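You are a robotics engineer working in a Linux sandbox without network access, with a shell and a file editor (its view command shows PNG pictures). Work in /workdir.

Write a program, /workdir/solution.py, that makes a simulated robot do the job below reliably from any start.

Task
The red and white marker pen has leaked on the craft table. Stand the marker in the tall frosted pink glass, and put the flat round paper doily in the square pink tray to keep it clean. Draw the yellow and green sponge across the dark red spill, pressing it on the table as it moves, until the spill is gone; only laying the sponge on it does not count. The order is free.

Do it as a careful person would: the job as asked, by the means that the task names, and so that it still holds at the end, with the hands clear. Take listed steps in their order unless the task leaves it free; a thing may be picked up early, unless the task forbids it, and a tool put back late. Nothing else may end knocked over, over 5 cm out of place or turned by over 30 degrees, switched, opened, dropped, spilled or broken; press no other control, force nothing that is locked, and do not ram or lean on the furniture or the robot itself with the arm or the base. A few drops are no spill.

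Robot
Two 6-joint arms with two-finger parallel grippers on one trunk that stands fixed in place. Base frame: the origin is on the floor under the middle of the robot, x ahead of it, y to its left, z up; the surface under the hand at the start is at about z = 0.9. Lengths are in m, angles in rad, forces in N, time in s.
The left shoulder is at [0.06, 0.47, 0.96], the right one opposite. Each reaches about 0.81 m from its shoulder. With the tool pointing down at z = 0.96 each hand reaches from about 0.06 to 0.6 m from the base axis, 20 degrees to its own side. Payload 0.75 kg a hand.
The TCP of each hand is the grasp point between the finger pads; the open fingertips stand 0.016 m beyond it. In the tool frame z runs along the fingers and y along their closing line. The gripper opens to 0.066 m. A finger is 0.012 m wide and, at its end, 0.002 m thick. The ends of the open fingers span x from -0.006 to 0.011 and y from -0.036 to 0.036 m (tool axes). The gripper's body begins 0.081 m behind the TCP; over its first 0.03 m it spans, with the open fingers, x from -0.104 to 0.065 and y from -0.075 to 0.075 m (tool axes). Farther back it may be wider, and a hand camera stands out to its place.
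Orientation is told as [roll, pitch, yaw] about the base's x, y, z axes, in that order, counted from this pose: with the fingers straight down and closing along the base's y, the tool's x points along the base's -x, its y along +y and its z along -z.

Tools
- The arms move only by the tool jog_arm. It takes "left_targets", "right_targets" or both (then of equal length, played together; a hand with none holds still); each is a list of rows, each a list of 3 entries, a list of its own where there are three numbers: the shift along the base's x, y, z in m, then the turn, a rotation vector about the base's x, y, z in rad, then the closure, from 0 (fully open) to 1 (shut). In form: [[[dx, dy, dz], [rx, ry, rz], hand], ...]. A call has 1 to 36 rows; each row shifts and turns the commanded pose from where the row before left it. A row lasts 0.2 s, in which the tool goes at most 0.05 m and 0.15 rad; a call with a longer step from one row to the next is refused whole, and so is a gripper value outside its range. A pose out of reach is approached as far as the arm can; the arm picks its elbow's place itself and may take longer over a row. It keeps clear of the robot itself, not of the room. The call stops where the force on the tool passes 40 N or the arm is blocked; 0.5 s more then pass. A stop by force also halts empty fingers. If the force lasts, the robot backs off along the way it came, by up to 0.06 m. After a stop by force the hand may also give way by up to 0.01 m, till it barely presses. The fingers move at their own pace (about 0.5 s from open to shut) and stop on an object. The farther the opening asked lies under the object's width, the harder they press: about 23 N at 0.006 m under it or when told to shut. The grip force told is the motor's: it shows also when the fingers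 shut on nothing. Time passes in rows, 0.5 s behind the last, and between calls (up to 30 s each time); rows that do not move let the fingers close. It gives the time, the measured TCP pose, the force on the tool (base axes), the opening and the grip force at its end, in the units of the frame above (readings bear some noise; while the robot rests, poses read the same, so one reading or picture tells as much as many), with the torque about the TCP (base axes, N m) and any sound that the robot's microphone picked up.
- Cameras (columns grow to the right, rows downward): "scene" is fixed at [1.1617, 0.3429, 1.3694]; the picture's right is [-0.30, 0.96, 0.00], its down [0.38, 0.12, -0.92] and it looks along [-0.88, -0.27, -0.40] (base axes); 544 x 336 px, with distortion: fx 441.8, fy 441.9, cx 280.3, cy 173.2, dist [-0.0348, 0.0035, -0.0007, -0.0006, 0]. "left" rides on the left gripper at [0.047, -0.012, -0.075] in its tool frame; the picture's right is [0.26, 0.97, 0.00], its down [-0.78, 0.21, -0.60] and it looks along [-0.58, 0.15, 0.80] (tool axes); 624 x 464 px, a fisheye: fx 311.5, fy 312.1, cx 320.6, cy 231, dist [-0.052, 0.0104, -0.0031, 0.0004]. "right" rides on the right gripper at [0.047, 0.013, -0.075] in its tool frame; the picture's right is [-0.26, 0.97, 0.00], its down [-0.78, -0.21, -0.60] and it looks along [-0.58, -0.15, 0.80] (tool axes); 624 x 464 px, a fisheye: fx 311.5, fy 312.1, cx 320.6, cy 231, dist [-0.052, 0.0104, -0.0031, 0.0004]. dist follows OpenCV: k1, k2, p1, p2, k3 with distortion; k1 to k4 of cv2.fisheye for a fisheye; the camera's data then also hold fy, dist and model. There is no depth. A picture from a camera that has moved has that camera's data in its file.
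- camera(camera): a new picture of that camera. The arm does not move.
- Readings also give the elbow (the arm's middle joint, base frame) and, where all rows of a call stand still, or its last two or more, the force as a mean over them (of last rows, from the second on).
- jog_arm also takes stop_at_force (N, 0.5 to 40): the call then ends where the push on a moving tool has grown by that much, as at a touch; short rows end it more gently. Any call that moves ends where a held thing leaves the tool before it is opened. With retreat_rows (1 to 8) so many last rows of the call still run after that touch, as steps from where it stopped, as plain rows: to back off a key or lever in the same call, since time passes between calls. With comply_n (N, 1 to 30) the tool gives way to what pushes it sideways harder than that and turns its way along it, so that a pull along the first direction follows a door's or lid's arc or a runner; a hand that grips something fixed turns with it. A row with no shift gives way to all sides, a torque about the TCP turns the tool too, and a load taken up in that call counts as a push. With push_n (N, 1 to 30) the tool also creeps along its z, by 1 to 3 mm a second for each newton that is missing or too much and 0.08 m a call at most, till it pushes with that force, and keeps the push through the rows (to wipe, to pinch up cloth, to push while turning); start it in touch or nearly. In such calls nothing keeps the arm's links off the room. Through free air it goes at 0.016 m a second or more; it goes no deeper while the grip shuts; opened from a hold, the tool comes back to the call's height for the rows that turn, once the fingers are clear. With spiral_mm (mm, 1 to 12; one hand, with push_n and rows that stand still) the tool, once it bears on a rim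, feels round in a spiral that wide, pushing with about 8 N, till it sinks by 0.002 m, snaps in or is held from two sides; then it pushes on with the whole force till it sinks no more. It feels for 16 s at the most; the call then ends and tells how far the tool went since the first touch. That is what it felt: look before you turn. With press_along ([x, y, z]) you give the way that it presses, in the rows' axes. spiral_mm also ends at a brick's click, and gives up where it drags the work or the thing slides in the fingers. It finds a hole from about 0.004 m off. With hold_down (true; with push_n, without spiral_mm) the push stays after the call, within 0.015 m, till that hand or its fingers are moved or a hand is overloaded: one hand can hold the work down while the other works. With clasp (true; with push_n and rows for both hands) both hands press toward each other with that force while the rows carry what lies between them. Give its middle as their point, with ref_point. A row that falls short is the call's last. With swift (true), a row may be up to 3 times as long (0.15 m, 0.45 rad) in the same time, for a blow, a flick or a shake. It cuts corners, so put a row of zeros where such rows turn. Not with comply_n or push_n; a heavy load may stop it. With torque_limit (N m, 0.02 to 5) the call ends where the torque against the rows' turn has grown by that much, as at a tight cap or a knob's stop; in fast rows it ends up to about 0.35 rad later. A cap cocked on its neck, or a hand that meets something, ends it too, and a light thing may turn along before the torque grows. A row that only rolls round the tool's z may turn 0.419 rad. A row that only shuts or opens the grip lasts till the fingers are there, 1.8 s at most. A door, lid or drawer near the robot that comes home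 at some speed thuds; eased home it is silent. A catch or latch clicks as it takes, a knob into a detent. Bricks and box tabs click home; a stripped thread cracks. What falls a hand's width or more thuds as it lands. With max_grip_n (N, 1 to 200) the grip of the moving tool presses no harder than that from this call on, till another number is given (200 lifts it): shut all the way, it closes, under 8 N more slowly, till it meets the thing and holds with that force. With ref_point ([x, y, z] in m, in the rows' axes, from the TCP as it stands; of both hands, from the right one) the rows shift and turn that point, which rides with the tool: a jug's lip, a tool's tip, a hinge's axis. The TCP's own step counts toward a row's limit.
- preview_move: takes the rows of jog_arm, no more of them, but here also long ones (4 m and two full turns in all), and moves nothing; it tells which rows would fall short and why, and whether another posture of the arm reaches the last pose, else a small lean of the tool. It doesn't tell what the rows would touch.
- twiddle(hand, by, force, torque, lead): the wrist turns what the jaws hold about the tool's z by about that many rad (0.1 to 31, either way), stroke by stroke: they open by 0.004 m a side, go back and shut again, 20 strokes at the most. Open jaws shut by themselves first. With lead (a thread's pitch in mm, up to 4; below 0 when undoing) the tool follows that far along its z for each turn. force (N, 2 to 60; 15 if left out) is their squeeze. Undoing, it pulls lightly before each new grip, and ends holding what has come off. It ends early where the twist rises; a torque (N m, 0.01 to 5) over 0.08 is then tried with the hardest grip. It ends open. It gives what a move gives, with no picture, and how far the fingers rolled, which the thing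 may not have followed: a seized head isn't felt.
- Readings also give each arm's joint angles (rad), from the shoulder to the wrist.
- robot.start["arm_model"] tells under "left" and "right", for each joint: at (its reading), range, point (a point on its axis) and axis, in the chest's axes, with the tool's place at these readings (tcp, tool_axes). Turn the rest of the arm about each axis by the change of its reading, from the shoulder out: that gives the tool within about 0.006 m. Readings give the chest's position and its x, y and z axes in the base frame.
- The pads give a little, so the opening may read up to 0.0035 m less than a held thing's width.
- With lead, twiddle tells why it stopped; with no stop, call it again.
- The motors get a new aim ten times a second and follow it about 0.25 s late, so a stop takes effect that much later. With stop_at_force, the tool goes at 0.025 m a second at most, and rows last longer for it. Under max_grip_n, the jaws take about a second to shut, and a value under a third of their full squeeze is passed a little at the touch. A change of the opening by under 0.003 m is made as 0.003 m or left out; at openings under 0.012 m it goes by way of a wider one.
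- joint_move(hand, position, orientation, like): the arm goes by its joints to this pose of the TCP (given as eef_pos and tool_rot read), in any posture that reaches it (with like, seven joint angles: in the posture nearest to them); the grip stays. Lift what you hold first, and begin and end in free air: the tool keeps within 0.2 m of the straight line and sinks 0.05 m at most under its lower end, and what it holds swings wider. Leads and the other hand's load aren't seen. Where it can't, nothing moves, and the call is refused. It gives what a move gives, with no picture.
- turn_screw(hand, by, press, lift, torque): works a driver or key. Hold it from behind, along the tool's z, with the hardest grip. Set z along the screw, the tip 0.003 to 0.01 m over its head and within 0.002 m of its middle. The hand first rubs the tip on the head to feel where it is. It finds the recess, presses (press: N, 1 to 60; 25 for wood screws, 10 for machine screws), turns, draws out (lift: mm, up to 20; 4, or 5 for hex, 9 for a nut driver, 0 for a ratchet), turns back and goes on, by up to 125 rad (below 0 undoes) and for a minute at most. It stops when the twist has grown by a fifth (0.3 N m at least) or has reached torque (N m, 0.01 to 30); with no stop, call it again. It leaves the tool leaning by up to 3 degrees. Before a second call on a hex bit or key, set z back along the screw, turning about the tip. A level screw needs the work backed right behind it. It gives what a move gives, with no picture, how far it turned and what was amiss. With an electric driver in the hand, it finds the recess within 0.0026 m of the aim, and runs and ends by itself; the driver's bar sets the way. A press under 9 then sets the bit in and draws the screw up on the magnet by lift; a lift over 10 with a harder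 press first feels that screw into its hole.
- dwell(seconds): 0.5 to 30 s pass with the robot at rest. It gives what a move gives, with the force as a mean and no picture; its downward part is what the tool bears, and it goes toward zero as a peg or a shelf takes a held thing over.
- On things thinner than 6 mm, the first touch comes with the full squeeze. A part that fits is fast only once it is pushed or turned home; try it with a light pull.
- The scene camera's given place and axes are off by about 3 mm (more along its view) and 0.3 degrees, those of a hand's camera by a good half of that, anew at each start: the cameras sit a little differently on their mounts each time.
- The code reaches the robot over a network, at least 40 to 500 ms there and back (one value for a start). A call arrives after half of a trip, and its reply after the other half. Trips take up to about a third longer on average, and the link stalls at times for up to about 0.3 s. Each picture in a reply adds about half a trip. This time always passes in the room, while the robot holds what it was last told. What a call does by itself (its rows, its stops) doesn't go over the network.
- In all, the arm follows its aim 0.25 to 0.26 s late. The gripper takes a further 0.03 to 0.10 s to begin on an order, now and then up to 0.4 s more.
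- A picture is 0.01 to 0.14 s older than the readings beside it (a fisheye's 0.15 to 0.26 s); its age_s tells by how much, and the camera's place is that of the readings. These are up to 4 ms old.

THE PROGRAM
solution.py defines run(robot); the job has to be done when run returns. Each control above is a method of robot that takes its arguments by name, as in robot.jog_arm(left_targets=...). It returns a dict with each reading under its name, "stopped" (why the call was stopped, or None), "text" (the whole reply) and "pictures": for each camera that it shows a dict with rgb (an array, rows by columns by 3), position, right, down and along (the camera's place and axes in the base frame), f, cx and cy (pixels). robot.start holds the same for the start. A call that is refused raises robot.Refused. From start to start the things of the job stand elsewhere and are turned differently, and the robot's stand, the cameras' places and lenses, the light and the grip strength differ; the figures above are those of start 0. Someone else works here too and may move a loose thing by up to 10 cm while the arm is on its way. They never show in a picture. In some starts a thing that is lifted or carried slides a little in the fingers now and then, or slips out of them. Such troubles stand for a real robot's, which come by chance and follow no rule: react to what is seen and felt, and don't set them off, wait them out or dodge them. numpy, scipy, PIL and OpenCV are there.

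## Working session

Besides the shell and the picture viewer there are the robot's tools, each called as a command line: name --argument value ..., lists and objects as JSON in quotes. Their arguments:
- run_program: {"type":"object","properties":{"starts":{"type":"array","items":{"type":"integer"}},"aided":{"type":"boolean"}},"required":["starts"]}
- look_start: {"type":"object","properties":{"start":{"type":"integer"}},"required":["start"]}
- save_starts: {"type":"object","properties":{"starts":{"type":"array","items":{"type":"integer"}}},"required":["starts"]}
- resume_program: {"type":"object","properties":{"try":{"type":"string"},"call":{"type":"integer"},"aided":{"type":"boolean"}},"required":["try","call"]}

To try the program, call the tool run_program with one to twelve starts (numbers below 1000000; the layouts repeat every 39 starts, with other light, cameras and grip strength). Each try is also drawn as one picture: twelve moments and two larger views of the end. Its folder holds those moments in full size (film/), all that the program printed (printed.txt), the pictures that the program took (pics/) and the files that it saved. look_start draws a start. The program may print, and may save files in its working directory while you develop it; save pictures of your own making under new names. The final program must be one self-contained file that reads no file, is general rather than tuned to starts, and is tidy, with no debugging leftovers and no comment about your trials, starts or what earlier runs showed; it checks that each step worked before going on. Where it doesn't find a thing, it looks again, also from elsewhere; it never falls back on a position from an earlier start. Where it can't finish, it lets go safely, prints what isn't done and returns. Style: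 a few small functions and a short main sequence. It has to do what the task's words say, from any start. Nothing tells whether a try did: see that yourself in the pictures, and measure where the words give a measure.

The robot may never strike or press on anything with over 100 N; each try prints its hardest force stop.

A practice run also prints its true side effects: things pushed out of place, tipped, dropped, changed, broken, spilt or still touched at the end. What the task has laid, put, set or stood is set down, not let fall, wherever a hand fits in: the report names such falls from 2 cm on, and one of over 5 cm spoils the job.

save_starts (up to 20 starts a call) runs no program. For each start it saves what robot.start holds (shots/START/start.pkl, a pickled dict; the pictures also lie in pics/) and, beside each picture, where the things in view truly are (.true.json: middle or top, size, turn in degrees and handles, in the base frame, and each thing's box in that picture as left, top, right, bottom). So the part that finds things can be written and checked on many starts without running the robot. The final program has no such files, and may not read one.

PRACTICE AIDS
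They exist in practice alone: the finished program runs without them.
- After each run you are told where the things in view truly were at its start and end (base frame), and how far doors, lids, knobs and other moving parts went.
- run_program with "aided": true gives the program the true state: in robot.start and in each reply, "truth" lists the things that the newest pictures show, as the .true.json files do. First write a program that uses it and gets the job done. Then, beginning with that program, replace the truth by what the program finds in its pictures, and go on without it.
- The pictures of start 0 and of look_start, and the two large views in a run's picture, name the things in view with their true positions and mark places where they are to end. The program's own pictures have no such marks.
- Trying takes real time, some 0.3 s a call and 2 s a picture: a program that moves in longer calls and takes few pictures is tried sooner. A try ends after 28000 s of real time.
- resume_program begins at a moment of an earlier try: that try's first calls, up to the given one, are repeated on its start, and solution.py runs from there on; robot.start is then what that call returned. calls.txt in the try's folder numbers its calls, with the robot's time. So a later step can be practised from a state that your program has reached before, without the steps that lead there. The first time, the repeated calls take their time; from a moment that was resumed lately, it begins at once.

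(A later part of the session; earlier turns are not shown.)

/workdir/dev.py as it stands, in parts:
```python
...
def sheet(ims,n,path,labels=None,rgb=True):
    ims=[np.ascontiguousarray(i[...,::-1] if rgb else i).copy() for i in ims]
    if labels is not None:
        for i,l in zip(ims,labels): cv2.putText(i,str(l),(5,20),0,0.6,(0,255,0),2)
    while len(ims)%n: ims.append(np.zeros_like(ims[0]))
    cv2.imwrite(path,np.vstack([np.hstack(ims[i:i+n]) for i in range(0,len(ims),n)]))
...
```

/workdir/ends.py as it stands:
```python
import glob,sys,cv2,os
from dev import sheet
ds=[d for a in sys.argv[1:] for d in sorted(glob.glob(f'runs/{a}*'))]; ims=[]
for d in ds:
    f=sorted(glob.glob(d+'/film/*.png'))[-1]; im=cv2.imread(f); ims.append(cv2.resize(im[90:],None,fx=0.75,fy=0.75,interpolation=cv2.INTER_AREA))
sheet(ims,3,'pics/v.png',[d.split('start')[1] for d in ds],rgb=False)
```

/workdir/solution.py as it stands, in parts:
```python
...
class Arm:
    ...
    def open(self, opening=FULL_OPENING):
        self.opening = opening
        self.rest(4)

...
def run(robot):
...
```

View /workdir/pics/v.png

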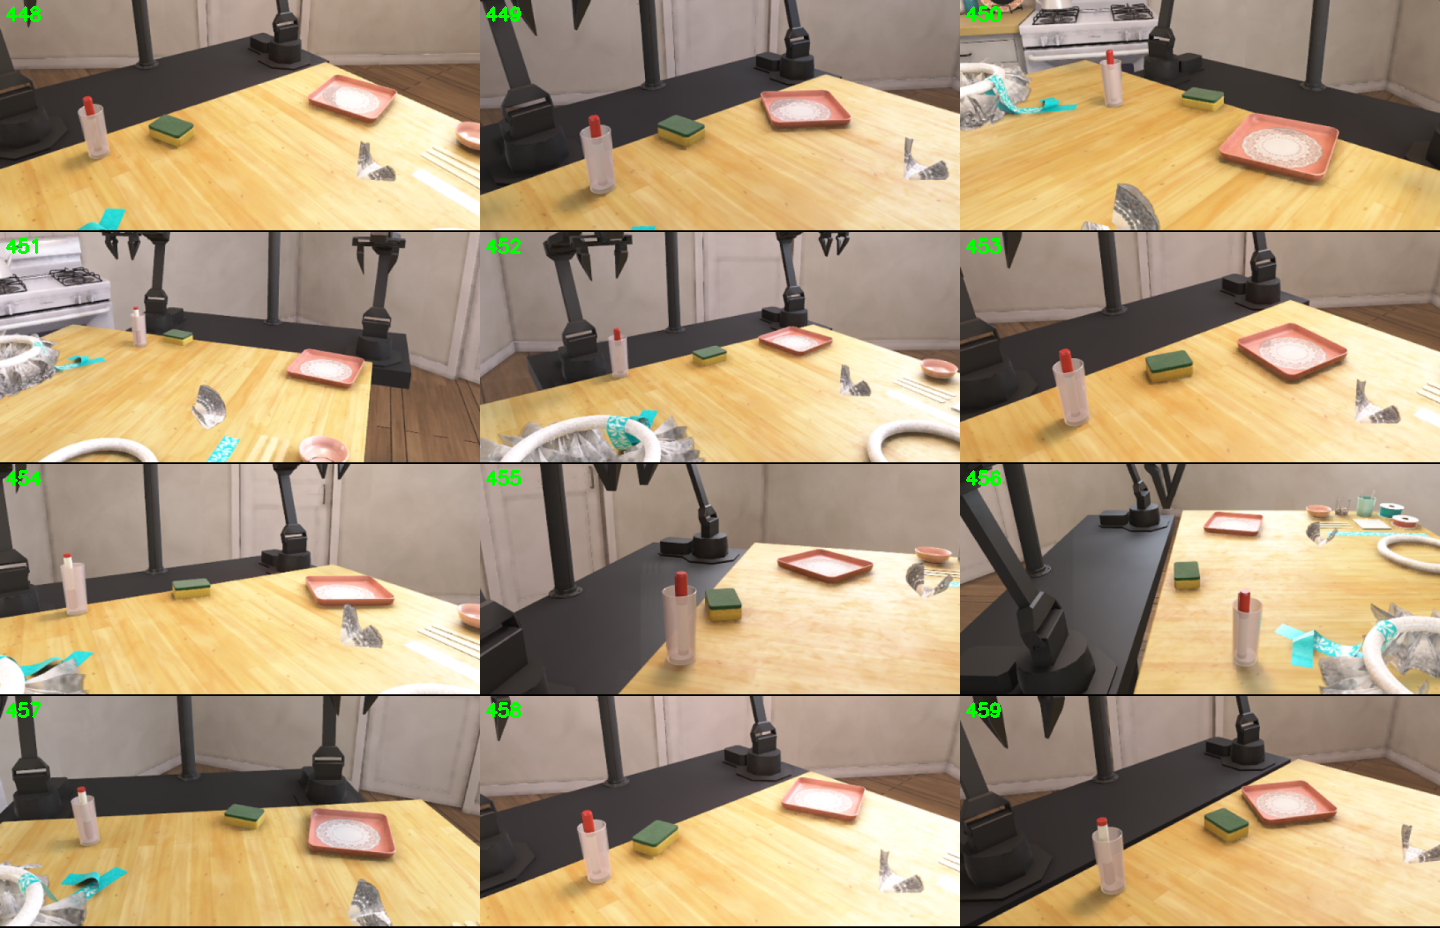

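run_program --starts '[460,461,462,463,464,465,466,467,468,469,470,471]'

```text
start 460: the program ran to its end; ended at 611 s after 432 calls; force stops 0; side effects: none; picture: runs/073_start460/film.png
truly, at the start (base frame, m): marker pen middle [0.461, -0.366, 0.909], turned 79.0 degrees; pink tumbler top [0.316, -0.433, 0.909], turned 167.0 degrees; flat paper doily middle [0.43, 0.049, 0.9], its own corners [[0.48, 0.118, 0.9], [0.361, 0.099, 0.9], [0.381, -0.02, 0.9], [0.499, 0.0, 0.9]], 100% lying open; doily tray middle [0.43, 0.144, 0.911], turned -12.0 degrees; sponge middle [0.336, -0.12, 0.916]; frosted glass middle [0.316, -0.433, 0.958], turned 167.0 degrees; hanging ribbon middle [0.632, -0.457, 0.921], its own corners [[0.531, -0.392, 0.9], [0.554, -0.362, 0.9], [0.582, -0.497, 0.9], [0.546, -0.488, 0.9]], 54% lying open
truly, at the end (base frame, m): marker pen middle [0.312, -0.434, 0.976], turned -47.0 degrees; pink tumbler top [0.316, -0.433, 0.909], turned 166.0 degrees; flat paper doily middle [0.417, 0.139, 0.904], its own corners [[0.442, 0.22, 0.904], [0.336, 0.163, 0.905], [0.393, 0.057, 0.904], [0.499, 0.114, 0.904]], 100% lying open; doily tray middle [0.42, 0.142, 0.911], turned -13.0 degrees; sponge middle [0.338, -0.119, 0.916]; frosted glass middle [0.316, -0.433, 0.958], turned 166.0 degrees; hanging ribbon middle [0.632, -0.457, 0.921], its own corners [[0.531, -0.392, 0.9], [0.554, -0.362, 0.9], [0.582, -0.497, 0.9], [0.546, -0.488, 0.9]], 54% lying open

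start 461: the program ran to its end; ended at 505 s after 360 calls; force stops 0; side effects: none; picture: runs/073_start461/film.png
truly, at the start (base frame, m): marker pen middle [0.291, -0.246, 0.909], turned 13.0 degrees; pink tumbler top [0.359, -0.354, 0.909], turned 177.0 degrees; flat paper doily middle [0.381, 0.099, 0.9], its own corners [[0.429, 0.169, 0.9], [0.311, 0.147, 0.9], [0.332, 0.029, 0.9], [0.451, 0.051, 0.9]], 100% lying open; doily tray middle [0.367, 0.275, 0.911], turned -102.0 degrees; sponge middle [0.351, -0.04, 0.916]; frosted glass middle [0.359, -0.354, 0.958], turned 177.0 degrees; hanging ribbon middle [0.582, -0.407, 0.921], its own corners [[0.48, -0.342, 0.9], [0.504, -0.312, 0.9], [0.532, -0.447, 0.9], [0.495, -0.438, 0.9]], 54% lying open
truly, at the end (base frame, m): marker pen middle [0.356, -0.356, 0.976], turned -49.0 degrees; pink tumbler top [0.359, -0.354, 0.909], turned 177.0 degrees; flat paper doily middle [0.368, 0.266, 0.904], its own corners [[0.381, 0.35, 0.904], [0.284, 0.279, 0.904], [0.356, 0.182, 0.904], [0.453, 0.254, 0.904]], 100% lying open; doily tray middle [0.368, 0.27, 0.911], turned -103.0 degrees; sponge middle [0.353, -0.038, 0.916]; frosted glass middle [0.359, -0.354, 0.958], turned 177.0 degrees; hanging ribbon middle [0.582, -0.407, 0.921], its own corners [[0.48, -0.342, 0.9], [0.504, -0.312, 0.9], [0.532, -0.447, 0.9], [0.495, -0.438, 0.9]], 54% lying open

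start 462: the program ran to its end; ended at 365 s after 245 calls; force stops 0; side effects: none; picture: runs/073_start462/film.png
truly, at the start (base frame, m): marker pen middle [0.423, -0.239, 0.909], turned 126.0 degrees; pink tumbler top [0.273, -0.447, 0.909], turned 126.0 degrees; flat paper doily middle [0.38, 0.05, 0.9], its own corners [[0.429, 0.119, 0.9], [0.31, 0.099, 0.9], [0.331, -0.02, 0.9], [0.45, 0.001, 0.9]], 100% lying open; doily tray middle [0.399, 0.296, 0.911], turned 179.0 degrees; sponge middle [0.275, -0.211, 0.916]; frosted glass middle [0.273, -0.447, 0.958], turned 126.0 degrees; hanging ribbon middle [0.582, -0.457, 0.921], its own corners [[0.48, -0.392, 0.9], [0.504, -0.362, 0.9], [0.532, -0.497, 0.9], [0.495, -0.488, 0.9]], 54% lying open
truly, at the end (base frame, m): marker pen middle [0.275, -0.448, 0.976], turned 60.0 degrees; pink tumbler top [0.273, -0.447, 0.909], turned 126.0 degrees; flat paper doily middle [0.398, 0.294, 0.904], its own corners [[0.398, 0.379, 0.904], [0.313, 0.294, 0.905], [0.398, 0.209, 0.904], [0.483, 0.294, 0.904]], 100% lying open; doily tray middle [0.399, 0.296, 0.911], turned 179.0 degrees; sponge middle [0.284, -0.212, 0.916]; frosted glass middle [0.273, -0.447, 0.958], turned 126.0 degrees; hanging ribbon middle [0.582, -0.457, 0.921], its own corners [[0.48, -0.392, 0.9], [0.504, -0.362, 0.9], [0.532, -0.497, 0.9], [0.495, -0.488, 0.9]], 54% lying open

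start 463: the program ran to its end; ended at 541 s after 397 calls; force stops 0; side effects: none; picture: runs/073_start463/film.png
truly, at the start (base frame, m): marker pen middle [0.394, -0.342, 0.909], turned 32.0 degrees; pink tumbler top [0.485, -0.51, 0.909], turned -46.0 degrees; flat paper doily middle [0.43, 0.0, 0.9], its own corners [[0.479, 0.069, 0.9], [0.361, 0.049, 0.9], [0.381, -0.07, 0.902], [0.5, -0.049, 0.9]], 100% lying open; doily tray middle [0.54, 0.19, 0.911], turned -92.0 degrees; sponge middle [0.34, -0.059, 0.916]; frosted glass middle [0.485, -0.51, 0.958], turned -46.0 degrees; hanging ribbon middle [0.632, -0.507, 0.921], its own corners [[0.531, -0.442, 0.9], [0.554, -0.412, 0.9], [0.582, -0.547, 0.9], [0.546, -0.538, 0.9]], 54% lying open
truly, at the end (base frame, m): marker pen middle [0.485, -0.51, 0.976], turned -83.0 degrees; pink tumbler top [0.485, -0.51, 0.909], turned -46.0 degrees; flat paper doily middle [0.551, 0.19, 0.905], its own corners [[0.605, 0.255, 0.904], [0.485, 0.244, 0.906], [0.498, 0.125, 0.915], [0.616, 0.135, 0.904]], 100% lying open; doily tray middle [0.54, 0.19, 0.911], turned -92.0 degrees; sponge middle [0.463, 0.14, 0.937]; frosted glass middle [0.485, -0.51, 0.958], turned -46.0 degrees
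The doily clings to the sponge: the two are moved together, and the sponge stays on the tray's rim

start 464: the program ran to its end; ended at 809 s after 522 calls; force stops 0; side effects: none; picture: runs/073_start464/film.png
truly, at the start (base frame, m): marker pen middle [0.423, -0.233, 0.909], turned -161.0 degrees; pink tumbler top [0.309, -0.39, 0.909], turned 31.0 degrees; flat paper doily middle [0.38, 0.05, 0.9], its own corners [[0.429, 0.119, 0.9], [0.311, 0.098, 0.9], [0.331, -0.02, 0.9], [0.45, 0.001, 0.9]], 100% lying open; doily tray middle [0.382, 0.235, 0.911], turned 142.0 degrees; sponge middle [0.281, -0.027, 0.916]; frosted glass middle [0.309, -0.39, 0.958], turned 31.0 degrees; hanging ribbon middle [0.582, -0.457, 0.921], its own corners [[0.48, -0.392, 0.9], [0.504, -0.362, 0.9], [0.532, -0.497, 0.9], [0.495, -0.488, 0.9]], 54% lying open
truly, at the end (base frame, m): marker pen middle [0.311, -0.387, 0.976], turned -38.0 degrees; pink tumbler top [0.309, -0.39, 0.909], turned 31.0 degrees; flat paper doily middle [0.388, 0.235, 0.905], its own corners [[0.466, 0.271, 0.904], [0.353, 0.312, 0.906], [0.311, 0.2, 0.907], [0.424, 0.158, 0.904]], 100% lying open; doily tray middle [0.382, 0.236, 0.911], turned 142.0 degrees; sponge middle [0.276, 0.221, 0.941]; frosted glass middle [0.309, -0.39, 0.958], turned 31.0 degrees; hanging ribbon middle [0.582, -0.457, 0.921], its own corners [[0.48, -0.392, 0.9], [0.504, -0.362, 0.9], [0.532, -0.497, 0.9], [0.495, -0.488, 0.9]], 54% lying open
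The doily clings to the sponge: the two are moved together, and the sponge stays on the tray's rim

start 465: the program ran to its end; ended at 603 s after 459 calls; force stops 0; side effects: none; picture: runs/073_start465/film.png
truly, at the start (base frame, m): marker pen middle [0.336, 0.014, 0.909], turned 136.0 degrees; pink tumbler top [0.303, -0.219, 0.909], turned 41.0 degrees; flat paper doily middle [0.38, 0.299, 0.9], its own corners [[0.428, 0.369, 0.9], [0.31, 0.348, 0.9], [0.331, 0.229, 0.9], [0.45, 0.251, 0.901]], 100% lying open; doily tray middle [0.409, 0.386, 0.911], turned 158.0 degrees; sponge middle [0.306, 0.182, 0.916]; frosted glass middle [0.303, -0.219, 0.958], turned 41.0 degrees; pinched doily middle [0.712, 0.341, 0.917], its own corners [[0.684, 0.369, 0.951], [0.755, 0.372, 0.906], [0.765, 0.361, 0.913], [0.672, 0.371, 0.942]], 31% lying open; hanging ribbon middle [0.582, -0.207, 0.921], its own corners [[0.48, -0.142, 0.9], [0.504, -0.112, 0.9], [0.532, -0.247, 0.9], [0.496, -0.238, 0.9]], 54% lying open
truly, at the end (base frame, m): marker pen middle [0.299, -0.227, 0.976], turned -46.0 degrees; pink tumbler top [0.303, -0.219, 0.909], turned 41.0 degrees; flat paper doily middle [0.407, 0.382, 0.904], its own corners [[0.391, 0.466, 0.904], [0.324, 0.366, 0.906], [0.423, 0.299, 0.904], [0.49, 0.398, 0.905]], 100% lying open; doily tray middle [0.408, 0.385, 0.911], turned 158.0 degrees; sponge middle [0.306, 0.184, 0.916]; frosted glass middle [0.303, -0.219, 0.958], turned 41.0 degrees
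Could not stand the marker in the glass: the marker is not seen in the hand

start 466: the program ran to its end; ended at 739 s after 469 calls; force stops 0; side effects: none; picture: runs/073_start466/film.png
truly, at the start (base frame, m): marker pen middle [0.322, -0.267, 0.909], turned -24.0 degrees; pink tumbler top [0.283, -0.372, 0.909], turned -27.0 degrees; flat paper doily middle [0.38, 0.05, 0.9], its own corners [[0.429, 0.119, 0.9], [0.311, 0.099, 0.9], [0.331, -0.019, 0.902], [0.45, 0.001, 0.9]], 100% lying open; doily tray middle [0.379, 0.35, 0.911], turned -79.0 degrees; sponge middle [0.31, -0.053, 0.916]; frosted glass middle [0.283, -0.372, 0.958], turned -27.0 degrees; hanging ribbon middle [0.582, -0.457, 0.921], its own corners [[0.481, -0.392, 0.9], [0.504, -0.362, 0.9], [0.532, -0.497, 0.9], [0.496, -0.488, 0.9]], 54% lying open
truly, at the end (base frame, m): marker pen middle [0.282, -0.369, 0.976], turned -36.0 degrees; pink tumbler top [0.283, -0.372, 0.909], turned -27.0 degrees; flat paper doily middle [0.388, 0.36, 0.905], its own corners [[0.451, 0.418, 0.904], [0.331, 0.422, 0.907], [0.327, 0.303, 0.91], [0.446, 0.298, 0.904]], 100% lying open; doily tray middle [0.379, 0.351, 0.911], turned -79.0 degrees; sponge middle [0.306, 0.275, 0.936]; frosted glass middle [0.283, -0.372, 0.958], turned -27.0 degrees; hanging ribbon middle [0.582, -0.457, 0.921], its own corners [[0.481, -0.392, 0.9], [0.504, -0.362, 0.9], [0.532, -0.497, 0.9], [0.496, -0.488, 0.9]], 54% lying open
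Could not stand the marker in the glass: the right arm stopped in row 1 (right hand): the held thing left the tool; the commanded pose is now the measured one
The doily clings to the sponge: the two are moved together, and the sponge stays on the tray's rim

start 467: the program ran to its end; ended at 700 s after 420 calls; force stops 0; side effects: none; picture: runs/073_start467/film.png
truly, at the start (base frame, m): marker pen middle [0.433, -0.238, 0.909], turned 143.0 degrees; pink tumbler top [0.546, -0.304, 0.909], turned -143.0 degrees; flat paper doily middle [0.43, 0.05, 0.9], its own corners [[0.479, 0.119, 0.9], [0.361, 0.099, 0.9], [0.381, -0.02, 0.901], [0.5, 0.001, 0.9]], 100% lying open; doily tray middle [0.492, 0.306, 0.911], turned -129.0 degrees; sponge middle [0.323, -0.006, 0.916]; frosted glass middle [0.546, -0.304, 0.958], turned -143.0 degrees
truly, at the end (base frame, m): marker pen middle [0.541, -0.307, 0.976], turned -51.0 degrees; pink tumbler top [0.546, -0.304, 0.909], turned -143.0 degrees; flat paper doily middle [0.501, 0.306, 0.906], its own corners [[0.572, 0.352, 0.904], [0.455, 0.377, 0.907], [0.431, 0.26, 0.916], [0.547, 0.235, 0.904]], 100% lying open; doily tray middle [0.492, 0.306, 0.911], turned -129.0 degrees; sponge middle [0.386, 0.293, 0.937]; frosted glass middle [0.546, -0.304, 0.958], turned -143.0 degrees
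The doily clings to the sponge: the two are moved together, and the sponge stays on the tray's rim

start 468: the program ran to its end; ended at 485 s after 375 calls; force stops 0; side effects: none; picture: runs/073_start468/film.png
truly, at the start (base frame, m): marker pen middle [0.539, -0.223, 0.909], turned -1.0 degrees; pink tumbler top [0.32, -0.364, 0.909], turned -69.0 degrees; flat paper doily middle [0.43, 0.049, 0.9], its own corners [[0.479, 0.118, 0.9], [0.36, 0.098, 0.9], [0.38, -0.02, 0.9], [0.499, 0.0, 0.9]], 100% lying open; doily tray middle [0.484, 0.179, 0.911], turned 75.0 degrees; sponge middle [0.337, -0.153, 0.916]; frosted glass middle [0.32, -0.364, 0.958], turned -69.0 degrees
truly, at the end (base frame, m): marker pen middle [0.316, -0.368, 0.976], turned -55.0 degrees; pink tumbler top [0.32, -0.364, 0.909], turned -69.0 degrees; flat paper doily middle [0.48, 0.173, 0.905], its own corners [[0.495, 0.257, 0.904], [0.396, 0.188, 0.906], [0.464, 0.09, 0.905], [0.563, 0.158, 0.904]], 100% lying open; doily tray middle [0.483, 0.177, 0.911], turned 75.0 degrees; sponge middle [0.338, -0.152, 0.916]; frosted glass middle [0.32, -0.364, 0.958], turned -69.0 degrees; hanging ribbon middle [0.632, -0.457, 0.921], its own corners [[0.53, -0.392, 0.9], [0.554, -0.362, 0.9], [0.582, -0.497, 0.9], [0.545, -0.488, 0.9]], 54% lying open

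start 469: the program ran to its end; ended at 494 s after 387 calls; force stops 0; side effects: none; picture: runs/073_start469/film.png
truly, at the start (base frame, m): marker pen middle [0.465, -0.261, 0.909], turned 142.0 degrees; pink tumbler top [0.329, -0.421, 0.909], turned 96.0 degrees; flat paper doily middle [0.43, 0.05, 0.9], its own corners [[0.479, 0.12, 0.9], [0.36, 0.099, 0.9], [0.381, -0.02, 0.9], [0.5, 0.001, 0.9]], 100% lying open; doily tray middle [0.451, 0.305, 0.911], turned -70.0 degrees; sponge middle [0.343, -0.069, 0.916]; frosted glass middle [0.329, -0.421, 0.958], turned 96.0 degrees; hanging ribbon middle [0.632, -0.457, 0.921], its own corners [[0.531, -0.392, 0.9], [0.554, -0.362, 0.9], [0.582, -0.497, 0.9], [0.546, -0.488, 0.9]], 54% lying open
truly, at the end (base frame, m): marker pen middle [0.327, -0.424, 0.976], turned -40.0 degrees; pink tumbler top [0.329, -0.421, 0.909], turned 96.0 degrees; flat paper doily middle [0.439, 0.298, 0.905], its own corners [[0.441, 0.383, 0.904], [0.355, 0.3, 0.909], [0.437, 0.213, 0.905], [0.524, 0.296, 0.904]], 100% lying open; doily tray middle [0.443, 0.301, 0.911], turned -70.0 degrees; sponge middle [0.342, -0.074, 0.916]; frosted glass middle [0.329, -0.421, 0.958], turned 96.0 degrees; hanging ribbon middle [0.632, -0.457, 0.921], its own corners [[0.531, -0.392, 0.9], [0.554, -0.362, 0.9], [0.582, -0.497, 0.9], [0.546, -0.488, 0.9]], 54% lying open
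Could not stand the marker in the glass: the marker is no longer under the fingers
Could not stand the marker in the glass: the right arm stopped in row 3 (right hand): the held thing left the tool; the commanded pose is now the measured one

start 470: the program ran to its end; ended at 515 s after 359 calls; force stops 0; side effects: none; picture: runs/073_start470/film.png
truly, at the start (base frame, m): marker pen middle [0.538, -0.298, 0.909], turned -148.0 degrees; pink tumbler top [0.372, -0.325, 0.909], turned -101.0 degrees; flat paper doily middle [0.43, 0.05, 0.9], its own corners [[0.479, 0.12, 0.9], [0.36, 0.099, 0.9], [0.381, -0.02, 0.9], [0.5, 0.001, 0.9]], 100% lying open; doily tray middle [0.547, 0.225, 0.911], turned -66.0 degrees; sponge middle [0.377, -0.113, 0.916]; frosted glass middle [0.372, -0.325, 0.958], turned -101.0 degrees; hanging ribbon middle [0.632, -0.457, 0.921], its own corners [[0.531, -0.392, 0.9], [0.554, -0.362, 0.9], [0.582, -0.497, 0.9], [0.546, -0.488, 0.9]], 54% lying open
truly, at the end (base frame, m): marker pen middle [0.371, -0.325, 0.976], turned -40.0 degrees; pink tumbler top [0.372, -0.325, 0.909], turned -101.0 degrees; flat paper doily middle [0.527, 0.214, 0.904], its own corners [[0.525, 0.299, 0.904], [0.442, 0.212, 0.904], [0.529, 0.129, 0.904], [0.612, 0.216, 0.904]], 100% lying open; doily tray middle [0.526, 0.212, 0.911], turned -66.0 degrees; sponge middle [0.382, -0.111, 0.916]; frosted glass middle [0.372, -0.325, 0.958], turned -101.0 degrees; hanging ribbon middle [0.632, -0.457, 0.921], its own corners [[0.531, -0.392, 0.9], [0.554, -0.362, 0.9], [0.582, -0.497, 0.9], [0.546, -0.488, 0.9]], 54% lying open

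start 471: the program ran to its end; ended at 651 s after 523 calls; force stops 0; side effects: none; picture: runs/073_start471/film.png
truly, at the start (base frame, m): marker pen middle [0.342, -0.314, 0.909], turned -150.0 degrees; pink tumbler top [0.427, -0.43, 0.909], turned 78.0 degrees; flat paper doily middle [0.38, -0.001, 0.9], its own corners [[0.428, 0.069, 0.9], [0.31, 0.048, 0.9], [0.331, -0.07, 0.904], [0.449, -0.049, 0.9]], 100% lying open; doily tray middle [0.424, 0.119, 0.911], turned -145.0 degrees; sponge middle [0.337, -0.089, 0.917]; frosted glass middle [0.427, -0.43, 0.958], turned 78.0 degrees; hanging ribbon middle [0.582, -0.507, 0.921], its own corners [[0.48, -0.442, 0.9], [0.504, -0.412, 0.9], [0.532, -0.547, 0.9], [0.495, -0.538, 0.9]], 54% lying open
truly, at the end (base frame, m): marker pen middle [0.421, -0.433, 0.976], turned -63.0 degrees; pink tumbler top [0.427, -0.43, 0.909], turned 78.0 degrees; flat paper doily middle [0.436, 0.118, 0.906], its own corners [[0.516, 0.092, 0.904], [0.461, 0.199, 0.904], [0.357, 0.143, 0.918], [0.41, 0.037, 0.907]], 100% lying open; doily tray middle [0.424, 0.119, 0.911], turned -145.0 degrees; sponge middle [0.345, 0.131, 0.934]; frosted glass middle [0.427, -0.43, 0.958], turned 78.0 degrees; hanging ribbon middle [0.582, -0.507, 0.921], its own corners [[0.48, -0.442, 0.9], [0.504, -0.412, 0.9], [0.532, -0.547, 0.9], [0.495, -0.538, 0.9]], 54% lying open
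The doily clings to the sponge: the two are moved together, and the sponge stays on the tray's rim
```

```bash
cd /workdir; md5sum solution.py final_v5.py; rm -f pics/v.png; python3 ends.py 073
```

```text
a818d968c2680c6794b7e22d1fdecb94  solution.py
a818d968c2680c6794b7e22d1fdecb94  final_v5.py
```

View /workdir/pics/v.png

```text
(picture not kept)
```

```bash
cd /workdir; md5sum solution.py final_v5.py; grep -c "dev(\|truth\|pickle" solution.py; cat > t.py <<'P'
import glob,cv2,os
from dev import sheet
def pics(run):
    d='runs/'+run; calls=[l.split() for l in open(d+'/calls.txt')]; cams=[float(c[1]) for c in calls if c[3].startswith('camera')]
    fs=sorted((f for f in glob.glob(d+'/pics/*.png') if not os.path.basename(f).startswith('000')),key=lambda f:int(os.path.basename(f).split('_')[0]))
    return list(zip(cams,fs))
ims=[];lab=[]
for run,a,b in(('073_start465',18,30),('072_start452',18,24),('073_start469',18,24),('072_start459',27,39)):
    for t,f in pics(run)[a:b]: ims.append(cv2.resize(cv2.imread(f),None,fx=0.34,fy=0.34,interpolation=cv2.INTER_AREA)); lab.append(f"{run[-3:]} {t:.0f}s")
sheet(ims,6,'pics/v.png',lab,rgb=False)
P
rm -f pics/v.png; python3 t.py
```

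```text
a818d968c2680c6794b7e22d1fdecb94  solution.py
a818d968c2680c6794b7e22d1fdecb94  final_v5.py
0
```

View /workdir/pics/v.png

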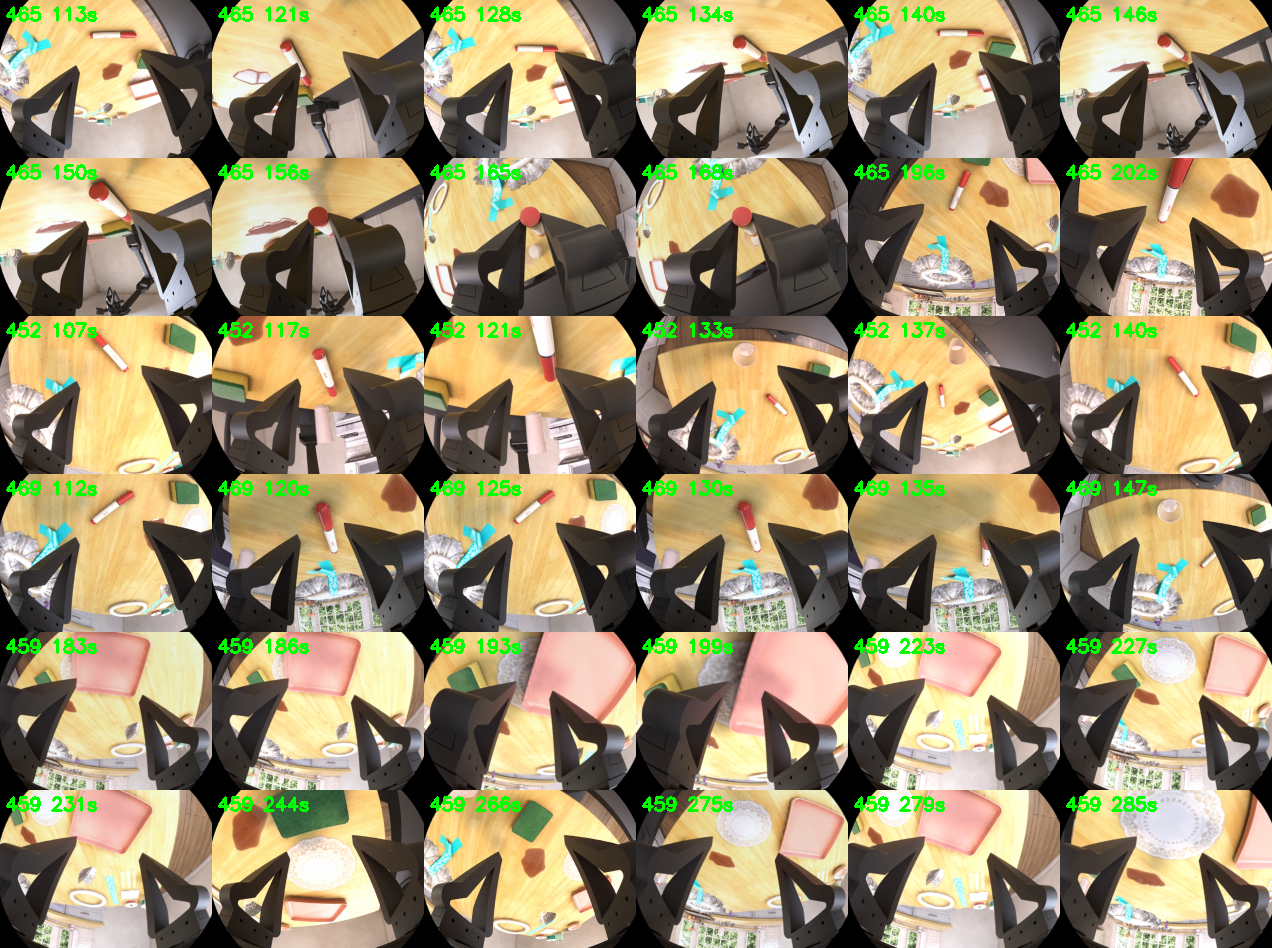

